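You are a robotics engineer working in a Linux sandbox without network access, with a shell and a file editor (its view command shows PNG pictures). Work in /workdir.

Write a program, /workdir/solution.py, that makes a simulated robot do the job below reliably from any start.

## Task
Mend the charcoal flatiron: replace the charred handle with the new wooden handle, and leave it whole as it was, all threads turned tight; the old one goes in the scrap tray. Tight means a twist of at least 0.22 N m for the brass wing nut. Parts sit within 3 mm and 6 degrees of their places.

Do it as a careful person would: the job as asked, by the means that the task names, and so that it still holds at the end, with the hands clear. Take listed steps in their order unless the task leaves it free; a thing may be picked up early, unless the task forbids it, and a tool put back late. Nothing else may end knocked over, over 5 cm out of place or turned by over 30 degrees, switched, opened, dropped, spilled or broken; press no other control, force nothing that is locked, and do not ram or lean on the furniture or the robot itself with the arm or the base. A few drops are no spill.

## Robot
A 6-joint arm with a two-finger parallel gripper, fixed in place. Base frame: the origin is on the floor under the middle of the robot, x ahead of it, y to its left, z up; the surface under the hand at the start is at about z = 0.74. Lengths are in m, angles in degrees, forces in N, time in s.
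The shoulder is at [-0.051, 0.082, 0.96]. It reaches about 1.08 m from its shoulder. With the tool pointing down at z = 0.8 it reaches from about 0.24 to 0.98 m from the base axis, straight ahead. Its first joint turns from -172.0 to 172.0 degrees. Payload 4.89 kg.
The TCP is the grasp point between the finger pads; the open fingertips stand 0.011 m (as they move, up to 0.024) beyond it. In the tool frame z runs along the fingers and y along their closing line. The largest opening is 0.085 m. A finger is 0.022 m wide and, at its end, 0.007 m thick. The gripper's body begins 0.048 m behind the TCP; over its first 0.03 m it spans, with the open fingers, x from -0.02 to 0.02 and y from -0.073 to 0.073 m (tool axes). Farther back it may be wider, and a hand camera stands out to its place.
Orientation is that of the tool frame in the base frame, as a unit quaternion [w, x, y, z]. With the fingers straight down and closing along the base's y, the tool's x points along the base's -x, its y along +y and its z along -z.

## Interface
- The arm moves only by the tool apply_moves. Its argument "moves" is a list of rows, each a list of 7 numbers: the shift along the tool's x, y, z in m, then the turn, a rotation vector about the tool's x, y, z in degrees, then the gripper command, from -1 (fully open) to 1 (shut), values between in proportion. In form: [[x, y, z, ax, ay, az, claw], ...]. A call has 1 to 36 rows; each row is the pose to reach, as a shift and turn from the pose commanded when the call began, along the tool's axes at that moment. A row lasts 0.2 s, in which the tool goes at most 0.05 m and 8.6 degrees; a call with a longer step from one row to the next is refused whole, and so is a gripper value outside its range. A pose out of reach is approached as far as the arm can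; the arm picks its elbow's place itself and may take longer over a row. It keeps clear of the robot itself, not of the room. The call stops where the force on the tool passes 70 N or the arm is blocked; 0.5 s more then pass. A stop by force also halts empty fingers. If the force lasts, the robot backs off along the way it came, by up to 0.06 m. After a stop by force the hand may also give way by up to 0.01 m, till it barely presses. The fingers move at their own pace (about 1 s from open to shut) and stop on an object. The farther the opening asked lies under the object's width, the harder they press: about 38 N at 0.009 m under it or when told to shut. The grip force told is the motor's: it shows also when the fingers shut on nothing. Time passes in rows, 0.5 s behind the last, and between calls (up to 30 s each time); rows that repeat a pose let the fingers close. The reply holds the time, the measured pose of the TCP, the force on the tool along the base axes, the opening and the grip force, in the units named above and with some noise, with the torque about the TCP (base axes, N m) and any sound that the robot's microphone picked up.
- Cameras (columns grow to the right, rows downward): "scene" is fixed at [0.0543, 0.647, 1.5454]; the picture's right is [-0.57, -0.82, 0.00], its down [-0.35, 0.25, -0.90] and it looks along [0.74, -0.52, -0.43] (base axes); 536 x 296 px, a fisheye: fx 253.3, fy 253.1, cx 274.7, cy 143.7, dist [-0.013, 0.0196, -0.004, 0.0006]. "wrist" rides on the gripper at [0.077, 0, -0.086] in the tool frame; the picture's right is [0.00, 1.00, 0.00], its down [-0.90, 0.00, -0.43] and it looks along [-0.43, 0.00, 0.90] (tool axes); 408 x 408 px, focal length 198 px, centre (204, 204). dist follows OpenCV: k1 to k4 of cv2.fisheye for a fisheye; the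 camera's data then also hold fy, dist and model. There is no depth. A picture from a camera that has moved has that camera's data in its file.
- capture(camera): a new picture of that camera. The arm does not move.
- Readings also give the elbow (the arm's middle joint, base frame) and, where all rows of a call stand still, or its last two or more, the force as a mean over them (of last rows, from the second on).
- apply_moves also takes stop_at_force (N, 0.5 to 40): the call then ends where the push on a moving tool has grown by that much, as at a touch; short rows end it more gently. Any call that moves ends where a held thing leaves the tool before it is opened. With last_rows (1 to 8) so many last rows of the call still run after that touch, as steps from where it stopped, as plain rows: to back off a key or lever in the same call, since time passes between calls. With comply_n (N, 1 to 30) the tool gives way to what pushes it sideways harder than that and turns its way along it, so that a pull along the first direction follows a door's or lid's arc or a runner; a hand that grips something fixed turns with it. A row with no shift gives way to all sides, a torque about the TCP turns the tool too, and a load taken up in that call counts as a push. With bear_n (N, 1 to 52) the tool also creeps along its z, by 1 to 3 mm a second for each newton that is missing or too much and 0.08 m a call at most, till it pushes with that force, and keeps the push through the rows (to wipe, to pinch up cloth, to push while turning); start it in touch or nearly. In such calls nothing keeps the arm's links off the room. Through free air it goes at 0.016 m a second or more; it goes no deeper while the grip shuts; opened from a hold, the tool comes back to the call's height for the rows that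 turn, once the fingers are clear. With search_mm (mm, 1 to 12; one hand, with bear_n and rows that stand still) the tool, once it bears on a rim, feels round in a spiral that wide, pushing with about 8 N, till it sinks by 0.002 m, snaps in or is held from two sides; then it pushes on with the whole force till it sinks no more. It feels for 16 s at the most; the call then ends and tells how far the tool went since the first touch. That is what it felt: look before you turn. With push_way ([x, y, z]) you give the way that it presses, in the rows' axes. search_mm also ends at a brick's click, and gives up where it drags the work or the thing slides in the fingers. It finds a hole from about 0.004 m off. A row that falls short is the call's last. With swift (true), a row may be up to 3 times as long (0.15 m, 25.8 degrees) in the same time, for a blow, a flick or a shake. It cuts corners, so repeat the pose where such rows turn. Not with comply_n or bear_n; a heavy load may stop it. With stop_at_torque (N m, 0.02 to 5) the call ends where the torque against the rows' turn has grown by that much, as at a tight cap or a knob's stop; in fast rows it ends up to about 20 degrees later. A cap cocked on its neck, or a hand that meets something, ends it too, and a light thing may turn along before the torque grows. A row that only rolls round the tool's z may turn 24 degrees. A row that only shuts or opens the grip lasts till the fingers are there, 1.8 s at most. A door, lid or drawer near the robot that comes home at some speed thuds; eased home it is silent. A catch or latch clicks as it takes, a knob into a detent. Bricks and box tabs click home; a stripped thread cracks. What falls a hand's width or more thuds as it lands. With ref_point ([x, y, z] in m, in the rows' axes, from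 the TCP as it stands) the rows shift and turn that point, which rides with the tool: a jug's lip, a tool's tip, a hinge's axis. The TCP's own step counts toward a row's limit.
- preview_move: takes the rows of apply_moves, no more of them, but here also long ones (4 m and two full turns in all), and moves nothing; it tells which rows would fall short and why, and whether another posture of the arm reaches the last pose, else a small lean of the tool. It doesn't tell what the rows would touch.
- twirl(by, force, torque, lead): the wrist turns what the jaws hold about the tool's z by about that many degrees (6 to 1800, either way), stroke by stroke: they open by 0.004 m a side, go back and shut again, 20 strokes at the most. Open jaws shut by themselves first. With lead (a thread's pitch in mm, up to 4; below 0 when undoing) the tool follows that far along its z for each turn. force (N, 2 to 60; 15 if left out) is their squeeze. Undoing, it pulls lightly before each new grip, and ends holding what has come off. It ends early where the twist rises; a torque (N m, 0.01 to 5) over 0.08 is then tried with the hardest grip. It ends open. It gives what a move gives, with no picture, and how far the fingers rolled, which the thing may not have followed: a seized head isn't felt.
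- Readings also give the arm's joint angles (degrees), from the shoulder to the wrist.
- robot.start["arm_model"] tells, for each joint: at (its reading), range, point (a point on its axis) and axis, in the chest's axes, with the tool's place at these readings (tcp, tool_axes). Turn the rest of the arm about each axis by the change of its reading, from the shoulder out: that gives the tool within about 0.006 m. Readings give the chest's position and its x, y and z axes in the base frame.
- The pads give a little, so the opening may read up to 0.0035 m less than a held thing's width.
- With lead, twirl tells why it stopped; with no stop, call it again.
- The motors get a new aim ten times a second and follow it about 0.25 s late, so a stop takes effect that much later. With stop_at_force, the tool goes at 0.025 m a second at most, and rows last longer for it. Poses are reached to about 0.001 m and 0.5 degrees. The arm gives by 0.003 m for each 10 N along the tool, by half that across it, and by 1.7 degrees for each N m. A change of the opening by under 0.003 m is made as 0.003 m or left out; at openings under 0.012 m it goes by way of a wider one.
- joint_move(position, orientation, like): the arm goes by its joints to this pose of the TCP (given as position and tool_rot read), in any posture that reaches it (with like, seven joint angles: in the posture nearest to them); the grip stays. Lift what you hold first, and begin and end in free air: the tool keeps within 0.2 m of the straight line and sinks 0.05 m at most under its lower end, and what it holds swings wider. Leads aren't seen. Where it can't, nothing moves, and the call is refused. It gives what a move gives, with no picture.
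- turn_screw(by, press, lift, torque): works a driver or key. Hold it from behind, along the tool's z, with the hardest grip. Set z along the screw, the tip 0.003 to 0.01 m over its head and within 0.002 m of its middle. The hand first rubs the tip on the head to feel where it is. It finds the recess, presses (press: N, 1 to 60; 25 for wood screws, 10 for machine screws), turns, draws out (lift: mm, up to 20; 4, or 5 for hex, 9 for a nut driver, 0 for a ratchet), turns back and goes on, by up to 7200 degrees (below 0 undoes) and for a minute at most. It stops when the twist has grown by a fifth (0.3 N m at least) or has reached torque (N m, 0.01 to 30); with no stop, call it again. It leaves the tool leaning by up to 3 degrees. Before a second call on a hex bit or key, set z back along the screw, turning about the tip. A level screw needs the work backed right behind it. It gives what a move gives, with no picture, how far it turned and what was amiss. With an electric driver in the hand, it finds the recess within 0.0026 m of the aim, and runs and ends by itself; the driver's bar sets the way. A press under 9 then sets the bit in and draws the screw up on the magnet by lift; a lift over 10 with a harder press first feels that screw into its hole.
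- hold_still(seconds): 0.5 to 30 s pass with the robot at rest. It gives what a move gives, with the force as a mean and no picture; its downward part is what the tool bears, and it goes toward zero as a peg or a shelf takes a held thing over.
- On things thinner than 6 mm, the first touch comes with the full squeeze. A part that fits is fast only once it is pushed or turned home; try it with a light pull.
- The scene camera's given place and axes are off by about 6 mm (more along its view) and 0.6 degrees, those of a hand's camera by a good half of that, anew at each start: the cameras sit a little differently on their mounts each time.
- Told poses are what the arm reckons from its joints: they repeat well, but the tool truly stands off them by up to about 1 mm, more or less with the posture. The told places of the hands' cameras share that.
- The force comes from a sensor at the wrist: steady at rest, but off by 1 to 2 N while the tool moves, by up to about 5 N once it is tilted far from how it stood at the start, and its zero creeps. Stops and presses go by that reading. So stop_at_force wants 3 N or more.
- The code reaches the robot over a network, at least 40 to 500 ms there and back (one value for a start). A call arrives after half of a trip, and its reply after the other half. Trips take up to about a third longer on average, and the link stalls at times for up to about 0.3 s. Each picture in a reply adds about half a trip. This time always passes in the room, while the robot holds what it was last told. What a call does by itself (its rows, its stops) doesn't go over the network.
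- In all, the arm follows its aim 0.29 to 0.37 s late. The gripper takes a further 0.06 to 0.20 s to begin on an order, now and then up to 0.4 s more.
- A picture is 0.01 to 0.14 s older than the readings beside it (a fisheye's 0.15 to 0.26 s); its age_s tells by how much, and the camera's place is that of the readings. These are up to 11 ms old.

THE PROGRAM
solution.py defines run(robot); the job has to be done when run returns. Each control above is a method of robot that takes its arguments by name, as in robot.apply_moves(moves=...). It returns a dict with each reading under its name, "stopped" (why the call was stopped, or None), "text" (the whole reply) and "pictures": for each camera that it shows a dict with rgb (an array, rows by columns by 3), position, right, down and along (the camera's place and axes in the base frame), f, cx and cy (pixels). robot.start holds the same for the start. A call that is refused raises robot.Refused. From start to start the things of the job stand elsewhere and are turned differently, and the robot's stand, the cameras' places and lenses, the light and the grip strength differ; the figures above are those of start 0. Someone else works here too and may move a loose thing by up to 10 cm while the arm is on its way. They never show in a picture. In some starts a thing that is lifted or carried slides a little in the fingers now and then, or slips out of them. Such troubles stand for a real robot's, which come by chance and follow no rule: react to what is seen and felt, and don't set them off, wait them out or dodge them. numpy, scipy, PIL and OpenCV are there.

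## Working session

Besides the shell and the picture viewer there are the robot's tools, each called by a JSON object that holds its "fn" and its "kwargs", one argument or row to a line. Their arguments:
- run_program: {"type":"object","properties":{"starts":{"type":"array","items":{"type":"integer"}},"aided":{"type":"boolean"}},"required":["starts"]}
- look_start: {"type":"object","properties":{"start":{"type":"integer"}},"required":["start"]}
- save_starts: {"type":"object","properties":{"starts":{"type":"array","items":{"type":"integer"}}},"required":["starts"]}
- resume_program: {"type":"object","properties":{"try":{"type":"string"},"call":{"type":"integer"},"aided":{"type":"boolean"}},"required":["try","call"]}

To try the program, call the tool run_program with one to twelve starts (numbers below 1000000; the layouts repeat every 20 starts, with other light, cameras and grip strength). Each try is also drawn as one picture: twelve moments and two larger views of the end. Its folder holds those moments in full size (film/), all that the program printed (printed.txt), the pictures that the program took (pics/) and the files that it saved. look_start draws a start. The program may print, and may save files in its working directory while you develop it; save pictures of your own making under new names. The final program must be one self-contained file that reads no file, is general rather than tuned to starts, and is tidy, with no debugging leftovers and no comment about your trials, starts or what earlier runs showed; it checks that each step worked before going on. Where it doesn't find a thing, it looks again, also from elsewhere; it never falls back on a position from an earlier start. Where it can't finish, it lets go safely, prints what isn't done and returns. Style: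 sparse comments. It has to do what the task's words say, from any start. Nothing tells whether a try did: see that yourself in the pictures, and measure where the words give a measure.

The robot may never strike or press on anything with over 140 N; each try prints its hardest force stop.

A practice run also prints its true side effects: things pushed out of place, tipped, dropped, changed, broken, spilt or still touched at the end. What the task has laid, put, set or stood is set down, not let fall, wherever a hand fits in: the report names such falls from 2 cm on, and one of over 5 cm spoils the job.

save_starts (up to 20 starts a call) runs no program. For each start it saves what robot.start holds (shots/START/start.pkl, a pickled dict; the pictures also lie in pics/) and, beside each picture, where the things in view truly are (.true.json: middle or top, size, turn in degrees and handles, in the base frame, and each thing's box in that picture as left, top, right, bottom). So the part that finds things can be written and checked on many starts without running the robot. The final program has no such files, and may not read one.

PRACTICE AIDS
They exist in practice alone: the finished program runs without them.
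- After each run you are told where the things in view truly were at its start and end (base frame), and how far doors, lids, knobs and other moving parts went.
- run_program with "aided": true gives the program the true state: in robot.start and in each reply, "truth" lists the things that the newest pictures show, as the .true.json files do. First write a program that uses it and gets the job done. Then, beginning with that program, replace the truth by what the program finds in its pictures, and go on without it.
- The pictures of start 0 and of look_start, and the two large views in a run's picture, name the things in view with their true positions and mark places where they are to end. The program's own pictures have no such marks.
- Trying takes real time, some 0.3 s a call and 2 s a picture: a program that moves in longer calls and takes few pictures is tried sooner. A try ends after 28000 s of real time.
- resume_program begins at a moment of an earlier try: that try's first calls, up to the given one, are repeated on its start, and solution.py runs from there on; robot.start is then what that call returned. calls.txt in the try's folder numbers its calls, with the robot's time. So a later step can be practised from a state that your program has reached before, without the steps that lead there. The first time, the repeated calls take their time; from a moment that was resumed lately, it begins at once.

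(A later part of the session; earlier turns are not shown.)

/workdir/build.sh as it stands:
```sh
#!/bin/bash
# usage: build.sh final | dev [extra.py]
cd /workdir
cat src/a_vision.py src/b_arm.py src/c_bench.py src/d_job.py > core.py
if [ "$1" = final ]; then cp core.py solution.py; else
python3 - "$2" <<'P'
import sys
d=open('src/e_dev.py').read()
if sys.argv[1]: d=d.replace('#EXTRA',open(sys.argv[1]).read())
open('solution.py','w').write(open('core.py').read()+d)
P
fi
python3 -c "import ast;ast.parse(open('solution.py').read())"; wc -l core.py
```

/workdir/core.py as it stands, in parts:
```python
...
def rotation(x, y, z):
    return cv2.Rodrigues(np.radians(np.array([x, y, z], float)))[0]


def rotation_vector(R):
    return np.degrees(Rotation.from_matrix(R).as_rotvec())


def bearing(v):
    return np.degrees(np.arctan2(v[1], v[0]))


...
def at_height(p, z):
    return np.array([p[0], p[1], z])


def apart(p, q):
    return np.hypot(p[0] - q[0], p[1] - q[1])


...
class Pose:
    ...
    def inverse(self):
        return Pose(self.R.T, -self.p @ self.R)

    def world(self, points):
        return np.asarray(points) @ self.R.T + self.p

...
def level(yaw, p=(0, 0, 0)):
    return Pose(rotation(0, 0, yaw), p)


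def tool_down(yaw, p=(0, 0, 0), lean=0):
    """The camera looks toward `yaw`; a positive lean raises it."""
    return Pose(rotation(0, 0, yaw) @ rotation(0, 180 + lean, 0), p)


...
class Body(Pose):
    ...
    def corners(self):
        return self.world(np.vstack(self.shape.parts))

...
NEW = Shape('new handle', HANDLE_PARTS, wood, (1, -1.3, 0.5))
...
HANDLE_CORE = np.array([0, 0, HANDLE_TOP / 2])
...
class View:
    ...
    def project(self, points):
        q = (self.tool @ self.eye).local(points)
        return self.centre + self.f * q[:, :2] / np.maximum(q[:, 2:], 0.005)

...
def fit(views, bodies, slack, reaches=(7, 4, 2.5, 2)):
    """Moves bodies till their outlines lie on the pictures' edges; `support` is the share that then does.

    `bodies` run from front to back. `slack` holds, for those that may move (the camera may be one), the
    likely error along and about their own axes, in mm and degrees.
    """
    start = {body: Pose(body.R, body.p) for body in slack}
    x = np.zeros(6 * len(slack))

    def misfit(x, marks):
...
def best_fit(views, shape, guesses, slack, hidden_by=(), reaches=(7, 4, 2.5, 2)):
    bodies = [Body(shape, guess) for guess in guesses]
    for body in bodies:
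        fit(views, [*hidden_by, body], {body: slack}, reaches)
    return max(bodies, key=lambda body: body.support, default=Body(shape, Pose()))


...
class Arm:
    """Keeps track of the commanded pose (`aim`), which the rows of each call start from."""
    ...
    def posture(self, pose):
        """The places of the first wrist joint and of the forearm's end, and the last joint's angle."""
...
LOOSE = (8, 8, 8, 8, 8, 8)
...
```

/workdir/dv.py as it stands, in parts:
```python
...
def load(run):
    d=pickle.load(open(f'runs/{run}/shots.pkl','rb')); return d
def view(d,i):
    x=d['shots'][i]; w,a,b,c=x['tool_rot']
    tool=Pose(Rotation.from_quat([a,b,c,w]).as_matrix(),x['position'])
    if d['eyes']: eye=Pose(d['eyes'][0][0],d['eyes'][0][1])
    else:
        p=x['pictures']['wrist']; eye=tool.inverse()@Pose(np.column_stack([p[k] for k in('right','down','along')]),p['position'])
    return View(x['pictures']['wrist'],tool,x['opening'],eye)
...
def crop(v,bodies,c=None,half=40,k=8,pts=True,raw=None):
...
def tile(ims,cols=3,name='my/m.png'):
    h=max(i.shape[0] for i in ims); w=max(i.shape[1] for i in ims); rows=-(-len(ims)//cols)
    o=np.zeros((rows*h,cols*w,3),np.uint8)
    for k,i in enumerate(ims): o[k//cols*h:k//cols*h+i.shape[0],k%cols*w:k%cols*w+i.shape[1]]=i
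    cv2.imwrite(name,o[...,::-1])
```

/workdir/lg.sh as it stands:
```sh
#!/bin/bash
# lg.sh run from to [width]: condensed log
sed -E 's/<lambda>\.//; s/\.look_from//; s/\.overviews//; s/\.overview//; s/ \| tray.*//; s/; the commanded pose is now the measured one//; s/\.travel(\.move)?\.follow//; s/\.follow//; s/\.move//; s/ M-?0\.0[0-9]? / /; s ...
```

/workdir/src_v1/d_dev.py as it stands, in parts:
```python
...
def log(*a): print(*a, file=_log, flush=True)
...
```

```bash
cd /workdir && cat > t6.py <<'E'
from dv import *
import sys
d=load('015_start1')
def body(p,R): return Body(NEW,Pose(R,p))
ims=[]
for i in (30,31,32):
    v=view(d,i)
    ims.append(np.clip(v.rgb,0,255).astype(np.uint8))
    print(d['shots'][i]['tag'], [t for t in d['shots'][i]['truth'] if 'new' in t['name']])
tile([cv2.resize(i,None,fx=1.4,fy=1.4) for i in ims])
E
python3 t6.py
```

```text
find_handle.examine_handle.look_at.look [{'name': 'new wooden handle', 'centre': [0.176, -0.555, 0.833], 'size': [0.162, 0.028, 0.021], 'yaw': -101.0, 'tilt': 90, 'foot_top_z': [0.752, 0.914]}]
find_handle.examine_handle.look_at.look [{'name': 'new wooden handle', 'centre': [0.176, -0.555, 0.833], 'size': [0.162, 0.028, 0.021], 'yaw': -101.0, 'tilt': 90, 'foot_top_z': [0.752, 0.914]}]
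take_handle.free_handle.take.look [{'name': 'new wooden handle', 'centre': [0.176, -0.555, 0.833], 'size': [0.162, 0.028, 0.021], 'yaw': -101.0, 'tilt': 90, 'foot_top_z': [0.752, 0.914]}]
```

View /workdir/my/m.png

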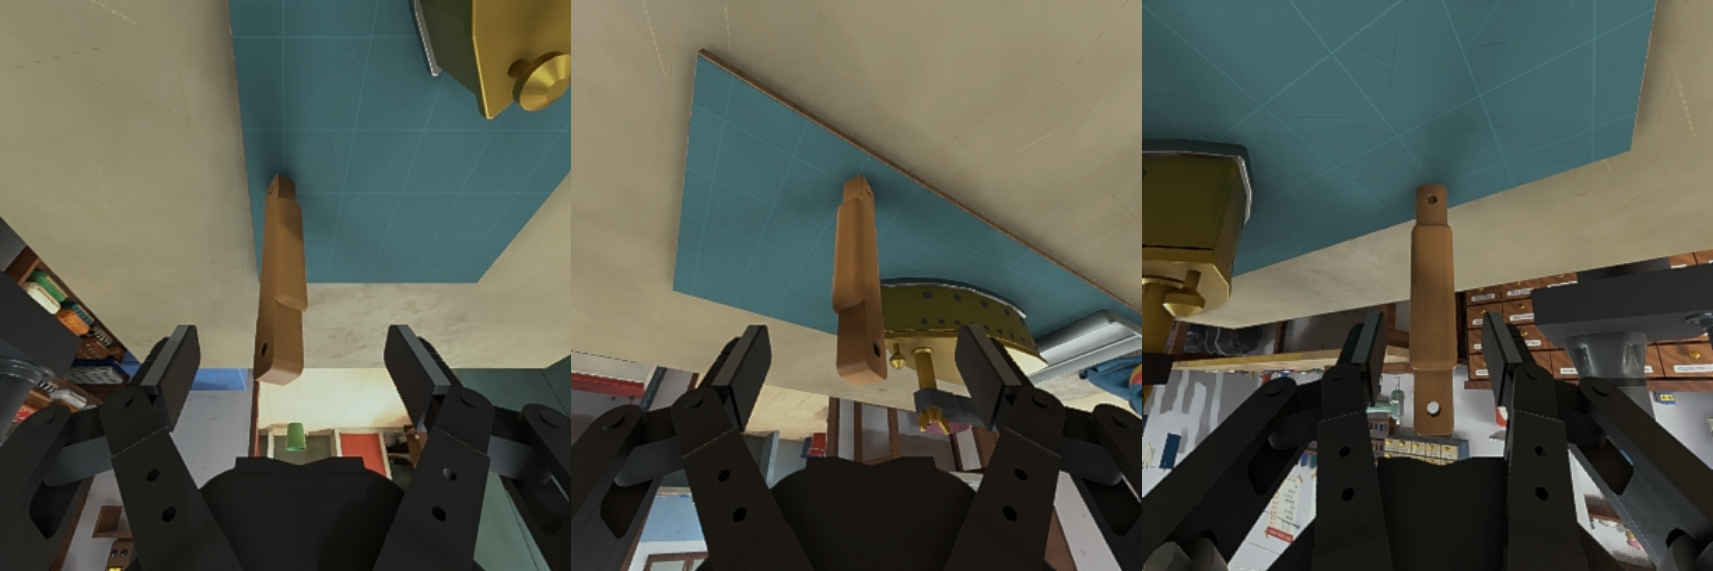

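```bash
cd /workdir && cat > t6.py <<'E'
from dv import *
import sys
d=load('015_start1')
vs=[view(d,i) for i in (30,31,32)]
best=None
for yaw in range(0,360,45):
  for s in (1,-1):
    g=level(yaw,[.176,-.555,.833])@Pose(rotation(0,90*s,0))@Pose(p=-HANDLE_CORE)
    b=best_fit(vs[:2],NEW,[g],LOOSE)
    if best is None or b.support>best.support: best=b
print(best.support,best.p,best.R.round(2))
ims=[crop(v,[best],half=100,k=3) for v in vs]
for v in vs:
    h=v.rgb@NEW.hue
    ims.append(crop(v,[],c=v.project(best.corners()).mean(0),half=100,k=3,raw=h*2+60))
tile(ims)
E
python3 t6.py
```

```text
0.711217183770883 [ 0.18113779 -0.54588466  0.83181135] [[-0.   -0.87 -0.49]
 [-0.    0.49 -0.87]
 [ 1.    0.   -0.  ]]
```

View /workdir/my/m.png

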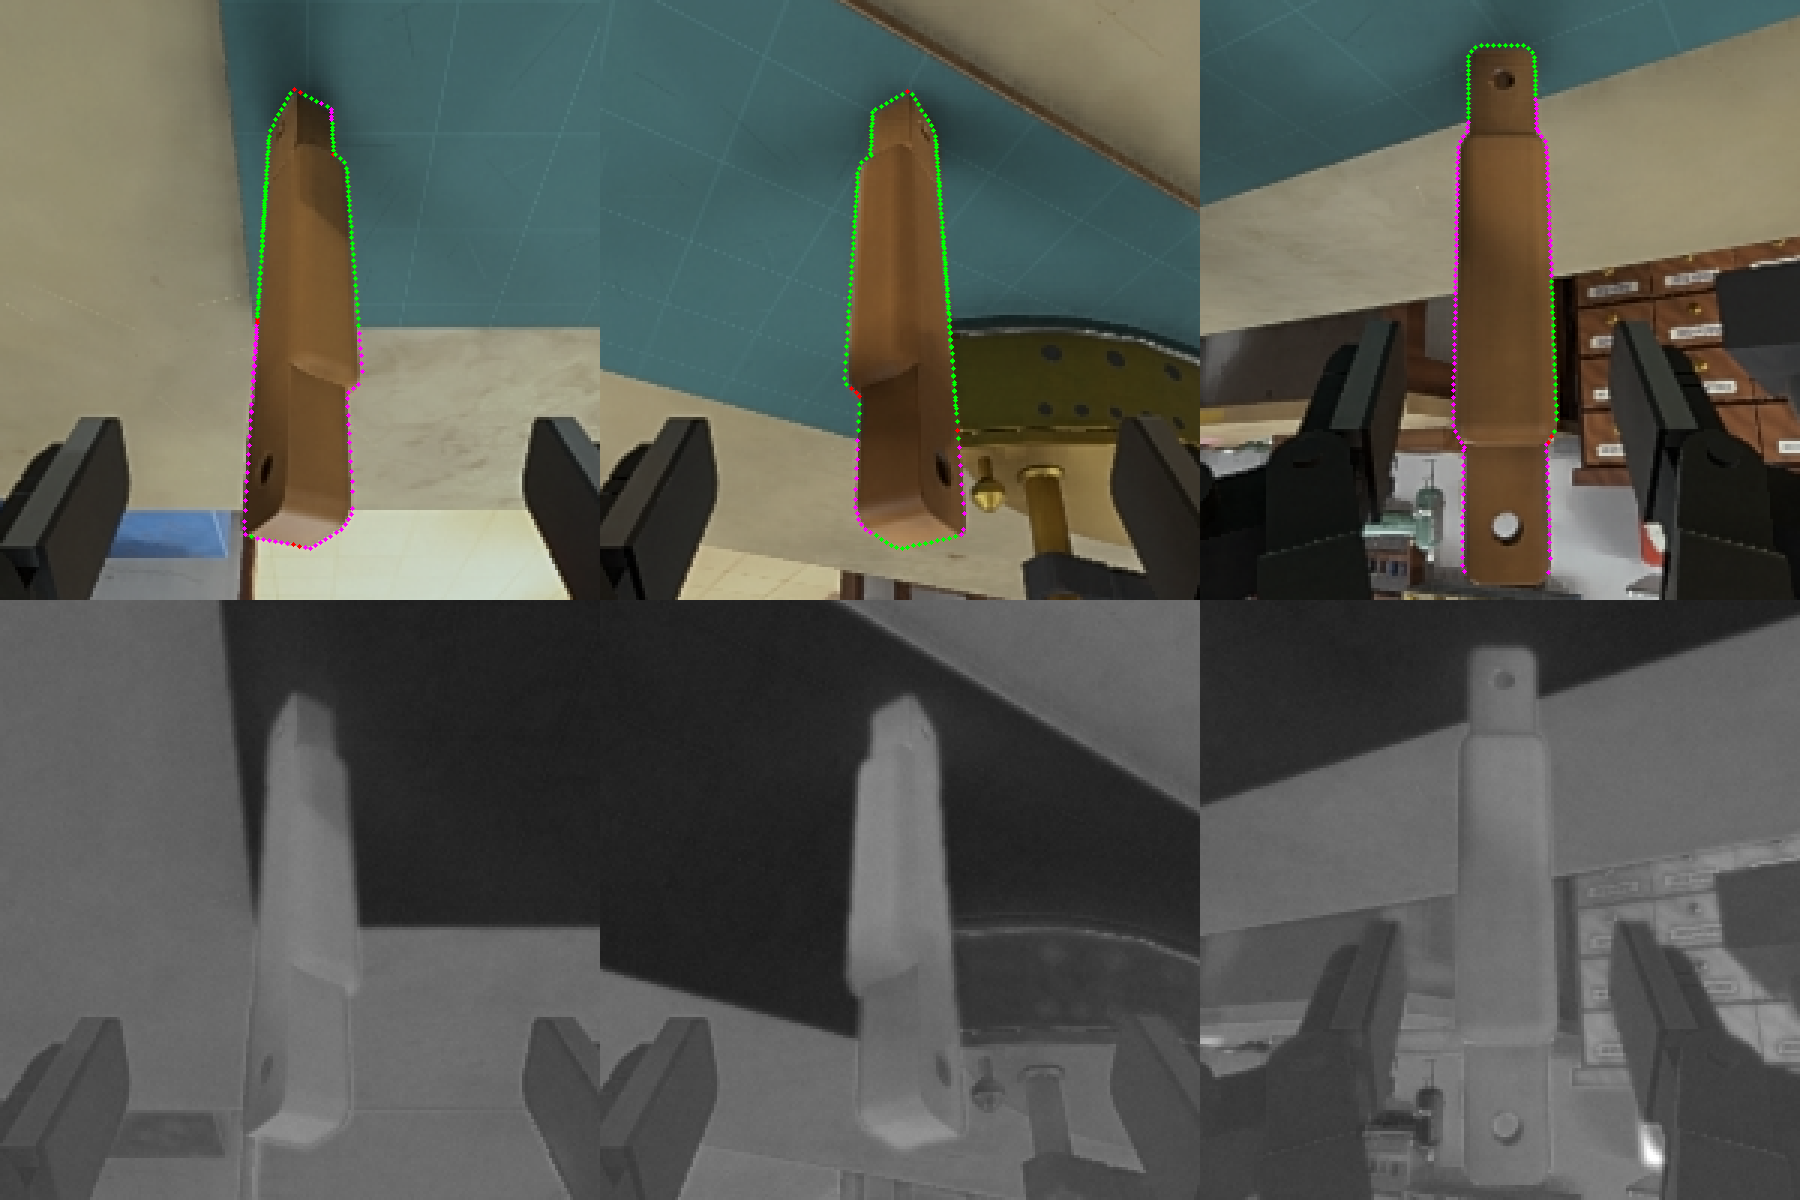

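```bash
cd /workdir && grep -n "DROP" runs/015_start4/log.txt | tail -1; L=$(grep -n "DROP" runs/015_start4/log.txt | tail -1 | cut -d: -f1); ./lg.sh 015_start4 $L $((L+100)) 150 | grep -v "SHOT" | sed -n 18,75p
```

```text
46:==== DROP [225.  45.  95.]
70:#65 t118 put_aside.set_down p[114.9 533.5 872.1] y-150.9 l69.8 j-148 F[-2. -0.5 -3.3] M-0.14 o28.0 g36
71:#66 t120 put_aside.set_down p[115. 533.6 867. ] y-150.4 l69.8 j-148 F[-2.4 -0. -3.3] M-0.24 o28.0 g37
72:#67 t123 set_down.touch p[115.1 533.9 837.3] y-150.4 l69.8 j-148 F[-2. -0.6 -2.2] M-0.11 o28.0 g36 stopped in row 13: force
73:#68 t124 stand_on_end.touch.bear p[115. 533.8 837.3] y-150.7 l69.9 j-148 F[-2.4 -0.4 0.4] M-0.13 o28.0 g37
74:#69 t125 set_down.let_go p[115. 533.8 837.3] y-150.7 l69.9 j-148 F[-2.2 -0.5 0.6] M-0.11 o28.0 g37
75:#70 t127 stand_on_end.let_go.jaws p[115.1 533.7 836.1] y-150.7 l69.9 j-148 F[-2.2 -0.8 -2. ] o46.9 g0
76:#71 t129 set_down.let_go p[66.1 505.2 857.2] y-150.6 l70.0 j-139 F[-1.5 -0.4 -3.5] M-0.12 o46.9 g0
77:#72 t130 find_handle.survey p[66.3 505.4 876.5] y-150.4 l69.8 j-139 F[-1.5 -0.4 -3.5] M-0.14 o46.9 g0
78:#73 t134 find_handle.survey p[149.9 420.5 969.4] y167.9 l0.1 j-108 F[-0.2 -0.1 -0.8] o84.7 g0
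79:#74 t138 find_handle.survey p[425.4 625.9 1039.1] y90.5 l0.1 j-41 F[-0.4 -0.9 -0.3] o84.7 g0
83: fit new handle p[123.3 534.2 831.4] y165.5 t91.0 s0.80 TRUE d[3.1 -2.5 -1.7] y64.0 t90
84:#77 t145 examine_handle.look_at p[112.1 558.1 931.5] y-29.8 l24.9 j112 F[0.4 -0.4 -1.3] o84.7 g0
85:#78 t146 examine_handle.look_at p[112.7 558.6 912.2] y-29.8 l24.9 j112 F[0.8 -0.7 -1.4] o84.7 g0
87:#81 t151 examine_handle.look_at p[126.5 519.5 931.7] y90.3 l25.3 j-26 F[-0.9 -0.4 0.7] o84.7 g0
88:#82 t152 examine_handle.look_at p[125.5 519.6 911.6] y90.5 l24.9 j-26 F[-0.7 -0.1 0.5] o84.7 g0
90: fit new handle p[120.2 536.4 831.4] y-123.0 t90.1 s0.60 TRUE d[0.3 -0.6 -1.7] y64.0 t90
91:#85 t156 find_handle p[226.3 623.9 1039. ] y90.4 l0.3 j-27 F[0.3 -1.3 0.1] o84.7 g0
93: fit new handle p[121. 536. 829.8] y91.4 t89.8 s0.55 TRUE d[0.7 -0.5 -3.2] y64.0 t90
94: fit new handle p[85.1 533.9 752.8] y-169.6 t1.9 s0.10 TRUE d[-44.1 -8.4 -69.9] y64.0 t90
95:#88 t160 examine_handle.look_at p[148.4 589.7 1006.6] y17.2 l13.2 j55 F[-0.1 -0.6 -0.1] o84.7 g0
96:#89 t163 examine_handle.look_at p[77.9 558.5 901.3] y-49.4 l24.8 j134 F[1.8 -1.2 -1. ] o84.7 g0
97:#90 t164 examine_handle.look_at p[78. 558.4 841.2] y-49.4 l25.0 j134 F[0.4 0.1 -1.4] o84.7 g0
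99:#93 t166 examine_handle.look_at p[77.5 559.1 921.3] y-49.4 l24.7 j134 F[0.6 -0.3 -2.1] o84.7 g0
100:#94 t170 examine_handle.look_at p[77.4 518.1 942.1] y70.4 l24.9 j3 F[-1.4 -0.5 0. ] o84.7 g0
101:#95 t172 examine_handle.look_at p[77.1 517.8 840.6] y70.4 l24.9 j3 F[-1.3 -0.1 -0.3] o84.7 g0
103: fit new handle p[118.5 546.3 780.3] y-106.3 t88.1 s0.31 TRUE d[-3.7 -3.4 -52.3] y64.0 t90
104:#98 t175 find_handle p[77.2 517.7 940.8] y70.4 l24.9 j3 F[-1.3 -0.3 -0.5] o84.7 g0
105:#99 t177 find_handle p[275. 763.6 1038.4] y90.6 l0.1 j-26 F[0. -1. -0.7] o84.7 g0
107: fit new handle p[121.5 537.7 832. ] y-69.5 t90.0 s0.00
108:#102 t181 find_handle p[524.8 692.5 1038.2] y90.5 l0.1 j-44 F[-0.5 -0.9 -0.3] o84.7 g0
110: fit new handle p[121.5 537.7 832. ] y-69.5 t90.0 s0.00
111:#105 t185 find_handle p[626.1 627.5 1038.7] y90.5 l0.1 j-52 F[-0.3 -0.5 0.2] o84.7 g0
113: fit new handle p[121.5 537.7 832. ] y-69.5 t90.0 s0.00
114:#108 t188 find_handle p[527.4 486.5 1039. ] y90.5 l0.3 j-56 F[0.1 -0.1 -0.1] o84.7 g0
116: fit new handle p[121.2 536.3 831.9] y-122.1 t91.4 s0.50 TRUE d[1. -0.3 -1.3] y64.0 t90
117:#111 t192 find_handle p[277.8 483.5 1039.3] y90.5 l0.2 j-39 F[0.3 -0.5 -0.6] o84.7 g0
119: fit new handle p[120.2 535.6 830.6] y45.2 t89.6 s0.42 TRUE d[-0. -1. -2.3] y64.0 t90
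120: fit new handle p[73.1 587.3 749.8] y-41.6 t1.3 s0.21 TRUE d[-56. 45.5 -72.9] y64.0 t90
121:#114 t196 examine_handle.look_at p[188.1 393.1 1036.7] y76.1 l7.2 j-25 F[-0.2 -1.1 0.2] o84.7 g0 out of reach, approached as far as the arm can: r
122:#115 t197 examine_handle.look_at p[188. 394.1 1036.7] y76.1 l7.2 j-25 F[-0.1 -0.8 0.1] o84.7 g0 out of reach, approached as far as the arm can: ro
123:#116 t198 withdraw.jaws p[187.9 394.1 1036.7] y76.1 l7.2 j-25 F[-0. -0.8 0.1] o84.7 g0
124:#117 t201 find_handle.survey p[426.7 623.3 1039.4] y90.2 l0.2 j-41 F[0. -0.6 -0.1] o84.7 g0
128: fit new handle p[122.8 535.7 832.4] y-148.7 t90.9 s0.80 TRUE d[2.7 -1.1 -0.8] y64.0 t90
129:#120 t208 examine_handle.look_at p[112.5 558.4 931.9] y-29.9 l25.1 j112 F[0.9 -0.4 -1.5] o84.7 g0
130:#121 t209 examine_handle.look_at p[112.7 559. 911.9] y-29.9 l25.1 j112 F[0.4 -0.4 -1. ] o84.7 g0
132:#124 t214 examine_handle.look_at p[125.9 519.6 931.9] y89.9 l24.9 j-25 F[-1.4 -0.2 0.2] o84.7 g0
133:#125 t215 examine_handle.look_at p[126.1 519.6 912. ] y89.8 l24.9 j-25 F[-1. -0.6 0.6] o84.7 g0
135: fit new handle p[120.5 536.5 831.7] y159.3 t90.1 s0.58 TRUE d[0.5 -0.5 -1.3] y64.0 t90
136:#128 t219 find_handle p[226. 623.6 1038.9] y90.1 l0.3 j-27 F[-0.4 -0.8 -0.2] o84.7 g0
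138: fit new handle p[120.6 536. 830.5] y73.9 t89.8 s0.59 TRUE d[0.4 -0.7 -2.4] y64.0 t90
139: fit new handle p[83.5 535.4 753.3] y-172.8 t4.1 s0.09 TRUE d[-45.6 -7.3 -69.5] y64.0 t90
140:#131 t224 examine_handle.look_at p[145. 587.9 1007.1] y16.8 l13.1 j56 F[0. -0.1 -0.2] o84.7 g0
141:#132 t226 examine_handle.look_at p[71.4 556.6 901.4] y-49.7 l24.8 j135 F[1.4 0.2 -1.3] M-0.13 o84.7 g0
142:#133 t227 examine_handle.look_at p[71. 556. 840.8] y-49.6 l25.1 j135 F[0.1 -0.9 -1.4] o84.7 g0
144:#136 t230 examine_handle.look_at p[71.8 556.6 900.9] y-49.8 l24.9 j135 F[0.4 -0.5 -2. ] o84.7 g0
145:#137 t234 examine_handle.look_at p[70.7 515.3 941.1] y70.4 l24.9 j4 F[-1.1 -0.5 -1.1] o84.7 g0
146:#138 t235 examine_handle.look_at p[70.8 515.4 840.9] y70.4 l24.9 j4 F[-1.2 -0.8 0.1] o84.7 g0
```

```bash
cd /workdir && grep -n "out of reach" runs/015_start4/log.txt | head -3 | cut -c1-420;  grep -n "out of reach" runs/015_start15/log.txt | head -3 | cut -c1-420; grep -h "^ *11[45]\b" runs/015_start4/calls.txt | cut -c1-1800; ./lg.sh 015_start4 117 122 200
```

```text
121:#114 t196 find_handle.examine_handle.look_at.travel.follow p[ 188.1  393.1 1036.7] y76.1 l7.2 j-25 F[-0.2 -1.1  0.2] M0.01 o84.7 g0 out of reach, approached as far as the arm can: row 8 (row 8: the arm would meet the robot's body; short by 0.018 m and 3.0 degrees)
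122:#115 t197 find_handle.examine_handle.look_at.travel.follow p[ 188.   394.1 1036.7] y76.1 l7.2 j-25 F[-0.1 -0.8  0.1] M0.01 o84.7 g0 out of reach, approached as far as the arm can: row 1 (row 1: the arm would meet the robot's body; short by 0.013 m and 3.0 degrees)
166:#157 t259 find_handle.examine_handle.look_at.travel.follow p[ 185.9  393.6 1029.7] y75.4 l7.2 j-24 F[-0.1 -1.1  0.3] M0.01 o84.7 g0 out of reach, approached as far as the arm can: row 8 (row 8: the arm would meet the robot's body; short by 0.016 m and 3.0 degrees)
209:#187 t393 withdraw.move.follow p[482.4  51.5 900. ] y1.3 l44.9 j-16 F[-1.2  0.4  0.5] M-0.12 o47.1 g0 out of reach, approached as far as the arm can: row 8 (row 8: the arm would meet the robot's body; short by 0.006 m and 0.0 degrees)
114 195.7 s apply_moves
115 196.6 s apply_moves
117:#111 t192 find_handle p[277.8 483.5 1039.3] y90.5 l0.2 j-39 F[0.3 -0.5 -0.6] o84.7 g0
118:#113 SHOT 26 find_handle.look
119: fit new handle p[120.2 535.6 830.6] y45.2 t89.6 s0.42 TRUE d[-0. -1. -2.3] y64.0 t90
120: fit new handle p[73.1 587.3 749.8] y-41.6 t1.3 s0.21 TRUE d[-56. 45.5 -72.9] y64.0 t90
121:#114 t196 examine_handle.look_at p[188.1 393.1 1036.7] y76.1 l7.2 j-25 F[-0.2 -1.1 0.2] o84.7 g0 out of reach, approached as far as the arm can: row 8 (row 8: the arm would meet the robot's body; 
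122:#115 t197 examine_handle.look_at p[188. 394.1 1036.7] y76.1 l7.2 j-25 F[-0.1 -0.8 0.1] o84.7 g0 out of reach, approached as far as the arm can: row 1 (row 1: the arm would meet the robot's body; s
```

```bash
cd /workdir && cat > t7.py <<'E'
from core import *
import pickle,re,glob
class R: pass
def arm_of(s):
    r=R(); r.start=pickle.load(open(f'shots/{s}/start.pkl','rb')); return Arm(r), r.start
for s,poses in ((4,[(76.1,(.188,.393,1.0367),-7.2),(76.1,(.188,.393,1.0367),7.2)]),(15,[(1.3,(.4824,.0515,.9),44.9),(1.3,(.4824,.0515,.9),-44.9)])):
    a,st=arm_of(s); print(s,a.shoulder,st['chest position'],st['arm_model']['point'][:3])
    for y,p,l in poses:
        j,e,ang=a.posture(tool_down(y,p,l)); print(l,j.round(3),e.round(3),round(ang),np.linalg.norm(e-a.shoulder).round(3),apart(e,a.shoulder).round(3),apart(j,a.shoulder).round(3))
E
python3 t7.py; ./lg.sh 015_start15 195 212 200; ls runs/015_start4 runs/015_start4/film
```

```text
4 [5.99e-02 2.00e-04 9.60e-01] [-0.0001, 0.0002, 0.96] [[0.06, 0.0, 0.0], [-0.0715, 0.0419, 0.0], [-0.0715, 0.0419, 0.0]]
-7.2 [0.119 0.286 1.265] [0.223 0.203 1.265] -25 0.401 0.26 0.292
7.2 [0.138 0.342 1.288] [0.247 0.265 1.288] -21 0.461 0.324 0.35
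15 [0.06   0.     0.9599] [-0.0, 0.0, 0.9599] [[0.06, 0.0, 0.0], [0.0442, 0.1371, 0.0], [0.0442, 0.1371, 0.0]]
44.9 [0.583 0.065 1.141] [ 0.565 -0.067  1.141] -6 0.541 0.51 0.527
-44.9 [0.243 0.073 1.004] [ 0.196 -0.051  1.004] -16 0.152 0.145 0.197
198: fit new handle p[564.9 54.6 833.8] y109.4 t89.9 s0.88 TRUE d[-0.4 2.1 0.8] y168.0 t90
199: fit new handle p[559.1 -18. 753.2] y-87.1 t3.4 s0.62 TRUE d[4.6 -70.7 -69.5] y168.0 t90
200:#177 t373 examine_handle.look_at p[541.5 72.8 917.7] y-59.9 l24.9 j61 F[0.1 0.4 0.4] o84.7 g0
201:#179 SHOT 35 find_handle.examine_handle.look_at.look
202:#180 t379 examine_handle.look_at p[544.2 31.9 917.9] y59.9 l24.9 j-85 F[-2.1 2.2 1.1] M-0.17 o84.7 g0
203:#182 SHOT 36 find_handle.examine_handle.look_at.look
204: fit new handle p[565.6 53.6 832.1] y165.4 t89.9 s0.77 TRUE d[0.3 0.4 -0.9] y168.0 t90
205:#183 t386 free_handle.take p[503.7 51.8 878.8] y1.3 l44.8 j-15 F[-2.2 0.3 0.3] M-0.1 o47.1 g0
206:#185 SHOT 37 take_handle.free_handle.take.look
207: fit new handle p[565.6 53.6 832.1] y165.5 t89.9 s0.47 TRUE d[0.3 0.5 -0.9] y168.0 t90
208:#186 t390 withdraw.jaws p[503.8 51.8 878.4] y1.3 l44.9 j-15 F[-2.2 0.4 0.3] o47.1 g0
209:#187 t393 withdraw p[482.4 51.5 900. ] y1.3 l44.9 j-16 F[-1.2 0.4 0.5] M-0.12 o47.1 g0 out of reach, approached as far as the arm can: row 8 (row 8: the arm would meet the robot's body; short by 0
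210:#188 t397 find_handle.survey p[628.1 277.1 1025.2] y0.3 l0.1 j14 F[-0.4 0.9 1.1] o85.1 g0
211:!!!! MISHAP survey the arm fell short
runs/015_start4:
calls.txt
film
film.png
log.txt
pics
printed.txt
shots.pkl
solution.py

runs/015_start4/film:
00_0s.png
01_27s.png
02_58s.png
03_97s.png
04_124s.png
05_163s.png
06_208s.png
07_261s.png
08_325s.png
09_445s.png
10_555s.png
11_665s.png
```

```bash
cd /workdir && python3 - <<'E'
import cv2,numpy as np
ims=[cv2.imread(f) for f in ('runs/015_start4/film/06_208s.png','runs/015_start4/film/07_261s.png')]
print(ims[0].shape)
cv2.imwrite('my/m.png',np.hstack(ims))
E
grep -h "joint angles\|elbow" runs/015_start4/calls.txt | head -2; python3 - <<'E'
import pickle
d=pickle.load(open('/workdir/runs/015_start4/shots.pkl','rb'))
for i in (25,26,27): print(d['shots'][i]['position'],d['shots'][i]['joint angles'],d['shots'][i]['elbow'])
E
```

```text
(400, 640, 3)
[0.5275, 0.4867, 1.0388] [34.7, 24.2, 0.0, 75.6, 100.0, 90.0, -55.8] [0.1989, 0.105, 1.3479]
[0.2779, 0.4835, 1.0394] [51.1, 4.6, 0.0, 100.5, 105.2, 90.1, -39.4] [0.0759, 0.0308, 1.3841]
[0.4267, 0.6233, 1.0392] [48.8, 31.2, 0.0, 65.0, 96.4, 89.9, -41.4] [0.2, 0.1701, 1.3239]
```

View /workdir/my/m.png

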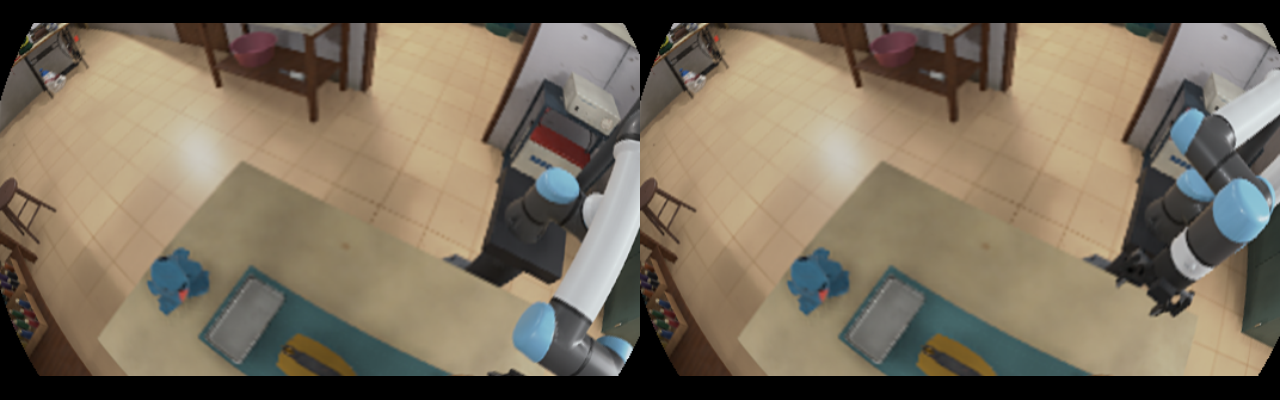

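```bash
cd /workdir && cat > x_probe.py <<'E'
def main(job):
    arm = job.arm; r = arm.robot.r
    b0 = bearing(arm.aim.p - arm.shoulder); print('shoulder', arm.shoulder, 'b0', b0, 'scene', arm.robot.start['pictures']['scene']['position'])
    for th in (b0, b0 - 40, b0 + 25):
        for z in (0.8, 0.9, 1.04, 1.15):
            for lean in (-70, -45, -25, -7, 25, 60):
                rs = np.arange(0.62, 0.1, -0.02)
                poses = [tool_down(th, at_height(level(th, arm.shoulder).world([x, 0, 0]), z), lean) for x in rs]
                steps = [arm.aim.inverse() @ p for p in poses]
                try:
                    t = r.preview_move(moves=[[*map(float, s.p), *map(float, rotation_vector(s.R)), -1] for s in steps])['text']
                except r.Refused as e: t = 'REF ' + str(e)
                log(f'@@ {th:.1f} {z} {lean} ::', t.replace('\n', ' | ')[:600])
E
./build.sh dev x_probe.py
```

```text
1313 core.py
```

{"fn": "run_program", "kwargs": {
  "starts": [4,15],
  "aided": true
}}

```text
start 4: the program ran to its end; ended at 4 s after 72 calls; force stops 0; side effects: none; picture: runs/016_start4/film.png
truly, at the start (base frame, m): new wooden handle middle [0.145, 0.592, 0.762], turned 1.0 degrees; brass wing nut middle [0.358, 0.655, 0.897], turned 0.0 degrees; brass wing nut middle [0.494, 0.655, 0.897], turned 0.0 degrees; charred handle middle [0.426, 0.655, 0.882], turned 0.0 degrees; scrap top [0.655, 0.65, 0.756], turned 0.0 degrees
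truly, at the end (base frame, m): new wooden handle middle [0.145, 0.592, 0.762], turned 1.0 degrees; brass wing nut middle [0.358, 0.655, 0.897], turned 0.0 degrees; brass wing nut middle [0.494, 0.655, 0.897], turned 0.0 degrees; charred handle middle [0.426, 0.655, 0.882], turned 0.0 degrees; scrap top [0.655, 0.65, 0.756], turned 0.0 degrees
shoulder [5.99e-02 2.00e-04 9.60e-01] b0 89.74421696926073 scene [0.4017 0.6472 1.543 ]
t 0.0

start 15: the program ran to its end; ended at 22 s after 72 calls; force stops 0; side effects: none; picture: runs/016_start15/film.png
truly, at the start (base frame, m): new wooden handle middle [0.601, 0.046, 0.762], turned 112.0 degrees; brass wing nut middle [0.645, 0.208, 0.897], turned 90.0 degrees; charred handle middle [0.645, 0.276, 0.882], turned 90.0 degrees; scrap top [0.65, 0.505, 0.756], turned 90.0 degrees; charcoal flatiron middle [0.645, 0.262, 0.823], turned 90.0 degrees; teal work board middle [0.655, 0.27, 0.746], turned 90.0 degrees
truly, at the end (base frame, m): new wooden handle middle [0.601, 0.046, 0.762], turned 112.0 degrees; brass wing nut middle [0.645, 0.208, 0.897], turned 90.0 degrees; charred handle middle [0.645, 0.276, 0.882], turned 90.0 degrees; scrap top [0.65, 0.505, 0.756], turned 90.0 degrees; charcoal flatiron middle [0.645, 0.262, 0.823], turned 90.0 degrees; teal work board middle [0.655, 0.27, 0.746], turned 90.0 degrees
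shoulder [0.06   0.     0.9599] b0 27.0602371286484 scene [0.223  0.6503 1.5413]
t 0.0
```

```bash
cd /workdir && head -8 runs/016_start4/log.txt | cut -c1-620; echo; sed -n 13,18p runs/016_start15/log.txt | cut -c1-420
```

```text
@@ 89.7 0.8 -70 :: would fall short: row 7, 8, 9, 10, 11, 12, 13, 14, 15, 16, 17, 18, 19, 20, 21, 22, 23, 24, 25, 26 (row 7: the arm would meet the robot's body; short by 0.015 m and 0.0 degrees; no clear posture reaches the last pose from here)
@@ 89.7 0.8 -45 :: would fall short: row 11, 12, 13, 14, 15, 16, 17, 18, 19, 20, 21, 22, 23, 24, 25, 26 (row 11: the arm would meet the robot's body; short by 0.009 m and 0.0 degrees; no clear posture reaches the last pose from here)
@@ 89.7 0.8 -25 :: would fall short: row 14, 15, 16, 17, 18, 19, 20, 21, 22, 23, 24, 25, 26 (row 14: the arm would meet the robot's body; short by 0.02 m and 0.0 degrees; no clear posture reaches the last pose from here)
@@ 89.7 0.8 -7 :: would fall short: row 18, 19, 20, 21, 22, 23, 24, 25, 26 (row 18: the arm would meet the robot's body; short by 0.015 m and 0.0 degrees; no clear posture reaches the last pose from here)
@@ 89.7 0.8 25 :: would fall short: row 25, 26 (row 25: the arm would meet the robot's body; short by 0.006 m and 0.0 degrees; no clear posture reaches the last pose from here)
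@@ 89.7 0.8 60 :: would fall short: row 26 (row 26: the arm would meet the robot's body; short by 0.022 m and 0.0 degrees; no clear posture reaches the last pose from here)
@@ 89.7 0.9 -70 :: would fall short: row 9, 10, 11, 12, 13, 14, 15, 16, 17, 18, 19, 20, 21, 22, 23, 24, 25, 26 (row 9: the arm would meet the robot's body; short by 0.004 m and 0.0 degrees; no clear posture reaches the last pose from here)
@@ 89.7 0.9 -45 :: would fall short: row 11, 12, 13, 14, 15, 16, 17, 18, 19, 20, 21, 22, 23, 24, 25, 26 (row 11: the arm would meet the robot's body; short by 0.009 m and 0.0 degrees; no clear posture reaches the last pose from here)

@@ 27.1 1.04 -70 :: would fall short: row 10, 11, 12, 13, 14, 15, 16, 17, 18, 19, 20, 21, 22, 23, 24, 25, 26 (row 10: the arm would meet the robot's body; short by 0.005 m and 0.0 degrees; no clear posture reaches the last pose from here)
@@ 27.1 1.04 -45 :: would fall short: row 17, 18, 19, 20, 21, 22, 23, 24, 25, 26 (row 17: the arm can't take that pose from this posture; short by 0.006 m and 0.0 degrees; no clear posture reaches the last pose from here)
@@ 27.1 1.04 -25 :: would fall short: row 21, 22, 23, 24, 25, 26 (row 21: the arm can't take that pose from this posture; short by 0.016 m and 0.0 degrees; no clear posture reaches the last pose from here; it does with the tool turned by [-27.0, 10.0, -9.0] degrees about the base axes)
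@@ 27.1 1.04 -7 :: would fall short: row 24, 25, 26 (row 24: the arm would meet the robot's body; short by 0.02 m and 0.0 degrees; no clear posture reaches the last pose from here; it does with the tool turned by [-27.0, -14.0, -4.0] degrees about the base axes)
@@ 27.1 1.04 25 :: every row is in reach
@@ 27.1 1.04 60 :: every row is in reach
```

```bash
cd /workdir && cat > t8.py <<'E'
from core import *
import pickle,re
class R: pass
for s in (4,15):
    r=R(); r.start=pickle.load(open(f'shots/{s}/start.pkl','rb')); a=Arm(r)
    for l in open(f'runs/016_start{s}/log.txt'):
        h,t=l.split('::'); th,z,lean=map(float,h.split()[1:])
        m=re.search(r'\(row (\d+): (.*?); short by ([\d.]+)',t)
        if not m: continue
        x=0.62-0.02*(int(m[1])-1)+float(m[3])
        j,e,_=a.posture(tool_down(th,at_height(level(th,a.shoulder).world([x,0,0]),z),lean))
        print(s,int(th),z,int(lean),f'x{x:.2f} end r{apart(e,a.shoulder):.2f} z{e[2]-a.shoulder[2]:.2f} d{np.linalg.norm(e-a.shoulder):.2f}',m[2][8:22], t[20:].split('(')[0].count(',')+1==27-int(m[1]))
E
python3 t8.py | awk 'NR<=24 || (NR>24 && /1\.04|1\.15/ && NR<90)' 
```

```text
4 89 0.8 -70 x0.52 end r0.22 z-0.17 d0.28 would meet the True
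4 89 0.8 -45 x0.43 end r0.15 z-0.05 d0.15 would meet the True
4 89 0.8 -25 x0.38 end r0.15 z0.02 d0.15 would meet the True
4 89 0.8 -7 x0.29 end r0.13 z0.07 d0.15 would meet the True
4 89 0.8 25 x0.15 end r0.12 z0.10 d0.15 would meet the True
4 89 0.8 60 x0.14 end r0.27 z0.05 d0.28 would meet the True
4 89 0.9 -70 x0.46 end r0.16 z-0.07 d0.17 would meet the True
4 89 0.9 -45 x0.43 end r0.15 z0.05 d0.15 would meet the True
4 89 0.9 -25 x0.38 end r0.15 z0.12 d0.19 would meet the True
4 89 0.9 -7 x0.35 end r0.19 z0.17 d0.26 would meet the True
4 89 0.9 25 x0.23 end r0.21 z0.20 d0.29 would meet the True
4 89 1.04 -70 x0.45 end r0.13 z0.07 d0.15 would meet the True
4 89 1.04 -45 x0.48 end r0.20 z0.18 d0.27 would meet the True
4 89 1.04 -25 x0.46 end r0.24 z0.26 d0.36 would meet the True
4 89 1.04 -7 x0.41 end r0.26 z0.31 d0.40 would meet the True
4 89 1.04 25 x0.28 end r0.27 z0.34 d0.43 would meet the True
4 89 1.04 60 x0.13 end r0.25 z0.29 d0.38 would meet the True
4 89 1.15 -70 x0.50 end r0.20 z0.18 d0.27 would meet the True
4 89 1.15 -45 x0.53 end r0.26 z0.29 d0.39 would meet the True
4 89 1.15 -25 x0.49 end r0.27 z0.37 d0.46 would meet the True
4 89 1.15 -7 x0.43 end r0.28 z0.42 d0.50 would meet the True
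4 89 1.15 25 x0.28 end r0.27 z0.45 d0.53 would meet the True
4 89 1.15 60 x0.65 end r0.80 z0.40 d0.89 at its end (1  False
4 49 0.8 -70 x0.51 end r0.21 z-0.17 d0.27 at its end (1  True
4 49 1.04 -70 x0.45 end r0.13 z0.07 d0.15 would meet the True
4 49 1.04 -45 x0.31 end r0.05 z0.22 d0.23 can't take tha True
4 49 1.04 -25 x0.24 end r0.06 z0.29 d0.29 can't take tha True
4 49 1.04 -7 x0.18 end r0.03 z0.31 d0.32 would meet the True
4 49 1.04 60 x0.62 end r0.77 z0.29 d0.82 at its end (1  False
4 49 1.15 -70 x0.37 end r0.03 z0.21 d0.21 can't take tha True
4 49 1.15 -45 x0.31 end r0.05 z0.33 d0.34 can't take tha True
4 49 1.15 -25 x0.24 end r0.06 z0.40 d0.40 can't take tha True
4 49 1.15 -7 x0.16 end r0.06 z0.43 d0.43 can't take tha True
4 49 1.15 60 x0.68 end r0.82 z0.40 d0.91 at its end (1  False
4 114 1.04 -70 x0.88 end r0.61 z0.07 d0.61 would meet the True
4 114 1.04 -45 x0.52 end r0.25 z0.18 d0.31 would meet the True
4 114 1.04 -25 x0.52 end r0.30 z0.26 d0.40 would meet the True
4 114 1.04 -7 x0.47 end r0.33 z0.31 d0.45 would meet the True
4 114 1.04 25 x0.34 end r0.33 z0.34 d0.47 would meet the True
4 114 1.04 60 x0.62 end r0.77 z0.29 d0.82 at its end (1  False
4 114 1.15 -70 x0.86 end r0.58 z0.18 d0.61 would meet the True
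4 114 1.15 -45 x0.81 end r0.55 z0.29 d0.62 would meet the True
4 114 1.15 -25 x0.55 end r0.34 z0.37 d0.50 would meet the True
4 114 1.15 -7 x0.49 end r0.34 z0.42 d0.54 would meet the True
4 114 1.15 25 x0.35 end r0.34 z0.45 d0.56 would meet the True
4 114 1.15 60 x0.67 end r0.82 z0.40 d0.91 at its end (1  False
15 27 1.04 -70 x0.45 end r0.13 z0.07 d0.15 would meet the True
15 27 1.04 -45 x0.31 end r0.05 z0.22 d0.23 can't take tha True
15 27 1.04 -25 x0.24 end r0.06 z0.29 d0.29 can't take tha True
15 27 1.04 -7 x0.18 end r0.03 z0.31 d0.32 would meet the True
15 27 1.15 -70 x0.37 end r0.03 z0.21 d0.21 can't take tha True
15 27 1.15 -45 x0.31 end r0.05 z0.33 d0.34 can't take tha True
15 27 1.15 -25 x0.24 end r0.06 z0.40 d0.40 can't take tha True
15 27 1.15 -7 x0.16 end r0.06 z0.43 d0.43 can't take tha True
15 27 1.15 60 x0.65 end r0.80 z0.40 d0.89 at its end (1  False
```

```bash
cd /workdir && cat > t8.py <<'E'
from core import *
import pickle,re
class R: pass
def elbow(a,e):
    d=e-a.shoulder; L=np.linalg.norm(d); r=np.hypot(*d[:2])
    up=np.arctan2(d[2],r)+np.arccos(np.clip((0.425**2+L*L-0.3922**2)/(2*0.425*L),-1,1))
    return np.degrees(up), level(bearing(d),a.shoulder).world([0.425*np.cos(up),0.1378,0.425*np.sin(up)]), bearing(d)
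for s in (4,15):
    r=R(); r.start=pickle.load(open(f'shots/{s}/start.pkl','rb')); a=Arm(r)
    for l in open(f'runs/016_start{s}/log.txt'):
        h,t=l.split('::'); th,z,lean=map(float,h.split()[1:])
        m=re.search(r'\(row (\d+): (.*?); short by ([\d.]+)',t)
        if not m or 'meet' not in m[2] or float(m[3])>0.03: continue
        x=0.62-0.02*(int(m[1])-1)+float(m[3])
        j,e,_=a.posture(tool_down(th,at_height(level(th,a.shoulder).world([x,0,0]),z),lean))
        u,el,sw=elbow(a,e)
        if np.linalg.norm(e-a.shoulder)>0.16: print(s,int(th),z,int(lean),f'x{x:.2f} r{apart(e,a.shoulder):.2f} z{e[2]-a.shoulder[2]:.2f} d{np.linalg.norm(e-a.shoulder):.2f} swing {sw:.0f} up {u:.0f}',el.round(2))
E
python3 t8.py
```

```text
4 89 0.8 -70 x0.52 r0.22 z-0.17 d0.28 swing 62 up 26 [0.12 0.4  1.15]
4 89 0.8 60 x0.14 r0.27 z0.05 d0.28 swing 67 up 73 [-0.02  0.16  1.37]
4 89 0.9 -70 x0.46 r0.16 z-0.07 d0.17 swing 55 up 44 [0.12 0.33 1.25]
4 89 0.9 -25 x0.38 r0.15 z0.12 d0.19 swing 61 up 106 [-0.12 -0.04  1.37]
4 89 0.9 -7 x0.35 r0.19 z0.17 d0.26 swing 65 up 106 [-0.11 -0.05  1.37]
4 89 0.9 25 x0.23 r0.21 z0.20 d0.29 swing 66 up 106 [-0.11 -0.05  1.37]
4 89 1.04 -45 x0.48 r0.20 z0.18 d0.27 swing 64 up 106 [-0.12 -0.05  1.37]
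4 89 1.04 -25 x0.46 r0.24 z0.26 d0.36 swing 68 up 106 [-0.11 -0.06  1.37]
4 89 1.04 -7 x0.41 r0.26 z0.31 d0.40 swing 69 up 106 [-0.11 -0.06  1.37]
4 89 1.04 25 x0.28 r0.27 z0.34 d0.43 swing 69 up 106 [-0.11 -0.06  1.37]
4 89 1.04 60 x0.13 r0.25 z0.29 d0.38 swing 66 up 106 [-0.11 -0.05  1.37]
4 89 1.15 -70 x0.50 r0.20 z0.18 d0.27 swing 61 up 106 [-0.12 -0.04  1.37]
4 89 1.15 -45 x0.53 r0.26 z0.29 d0.39 swing 68 up 106 [-0.11 -0.06  1.37]
4 89 1.15 -25 x0.49 r0.27 z0.37 d0.46 swing 70 up 106 [-0.11 -0.06  1.37]
4 89 1.15 -7 x0.43 r0.28 z0.42 d0.50 swing 70 up 106 [-0.11 -0.06  1.37]
4 89 1.15 25 x0.28 r0.27 z0.45 d0.53 swing 70 up 106 [-0.11 -0.06  1.37]
4 49 0.8 60 x0.15 r0.28 z0.05 d0.28 swing 28 up 73 [0.11 0.18 1.37]
4 49 0.9 -70 x0.46 r0.15 z-0.07 d0.16 swing 14 up 43 [0.33 0.21 1.25]
4 49 0.9 -7 x0.22 r0.04 z0.17 d0.18 swing 5 up 146 [-0.3   0.11  1.2 ]
4 49 0.9 25 x0.15 r0.12 z0.20 d0.23 swing 17 up 125 [-0.22  0.06  1.31]
4 49 1.04 -7 x0.18 r0.03 z0.31 d0.32 swing 167 up 146 [ 0.38 -0.21  1.19]
4 114 0.8 25 x0.18 r0.16 z0.10 d0.19 swing 87 up 99 [-0.08 -0.06  1.38]
4 114 0.8 60 x0.18 r0.31 z0.05 d0.32 swing 95 up 70 [-0.09  0.13  1.36]
4 114 0.9 -25 x0.41 r0.18 z0.12 d0.22 swing 89 up 100 [-0.08 -0.07  1.38]
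4 114 0.9 -7 x0.39 r0.24 z0.17 d0.29 swing 93 up 98 [-0.07 -0.07  1.38]
4 114 0.9 25 x0.28 r0.26 z0.20 d0.33 swing 94 up 98 [-0.07 -0.07  1.38]
4 114 1.04 -45 x0.52 r0.25 z0.18 d0.31 swing 92 up 99 [-0.08 -0.07  1.38]
4 114 1.04 -25 x0.52 r0.30 z0.26 d0.40 swing 96 up 97 [-0.07 -0.07  1.38]
4 114 1.04 -7 x0.47 r0.33 z0.31 d0.45 swing 97 up 97 [-0.07 -0.07  1.38]
4 114 1.04 25 x0.34 r0.33 z0.34 d0.47 swing 97 up 97 [-0.07 -0.07  1.38]
4 114 1.15 -25 x0.55 r0.34 z0.37 d0.50 swing 97 up 97 [-0.07 -0.07  1.38]
4 114 1.15 -7 x0.49 r0.34 z0.42 d0.54 swing 98 up 97 [-0.07 -0.07  1.38]
4 114 1.15 25 x0.35 r0.34 z0.45 d0.56 swing 98 up 97 [-0.07 -0.07  1.38]
15 27 0.8 25 x0.16 r0.13 z0.10 d0.16 swing -4 up 104 [-0.03  0.14  1.37]
15 27 0.8 60 x0.15 r0.28 z0.05 d0.29 swing 5 up 73 [0.17 0.15 1.37]
15 27 0.9 -70 x0.46 r0.16 z-0.07 d0.17 swing -7 up 44 [0.38 0.1  1.25]
15 27 0.9 -7 x0.22 r0.04 z0.17 d0.18 swing -18 up 146 [-0.23  0.24  1.2 ]
15 27 0.9 25 x0.15 r0.12 z0.20 d0.23 swing -5 up 125 [-0.17  0.16  1.31]
15 27 1.04 -7 x0.18 r0.03 z0.31 d0.32 swing 145 up 146 [ 0.27 -0.32  1.19]
15 -12 0.8 -70 x0.51 r0.21 z-0.17 d0.27 swing -41 up 26 [ 0.44 -0.15  1.14]
15 -12 0.8 60 x0.13 r0.26 z0.05 d0.26 swing -36 up 75 [0.23 0.04 1.37]
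15 -12 0.9 -70 x0.46 r0.15 z-0.07 d0.17 swing -47 up 43 [ 0.37 -0.13  1.25]
15 -12 0.9 -7 x0.22 r0.04 z0.17 d0.18 swing -58 up 146 [-0.01  0.37  1.2 ]
15 -12 0.9 25 x0.15 r0.12 z0.20 d0.23 swing -45 up 125 [-0.01  0.27  1.31]
15 -12 1.04 -7 x0.18 r0.03 z0.31 d0.32 swing 105 up 146 [ 0.02 -0.38  1.19]
15 52 0.8 60 x0.14 r0.27 z0.05 d0.28 swing 30 up 73 [0.1  0.18 1.37]
15 52 0.9 -70 x0.46 r0.15 z-0.07 d0.16 swing 17 up 43 [0.32 0.22 1.25]
15 52 0.9 -7 x0.22 r0.04 z0.17 d0.18 swing 7 up 146 [-0.31  0.09  1.2 ]
15 52 0.9 25 x0.15 r0.12 z0.20 d0.23 swing 20 up 125 [-0.22  0.05  1.31]
15 52 1.04 -7 x0.18 r0.03 z0.31 d0.32 swing 170 up 146 [ 0.38 -0.2   1.19]
```

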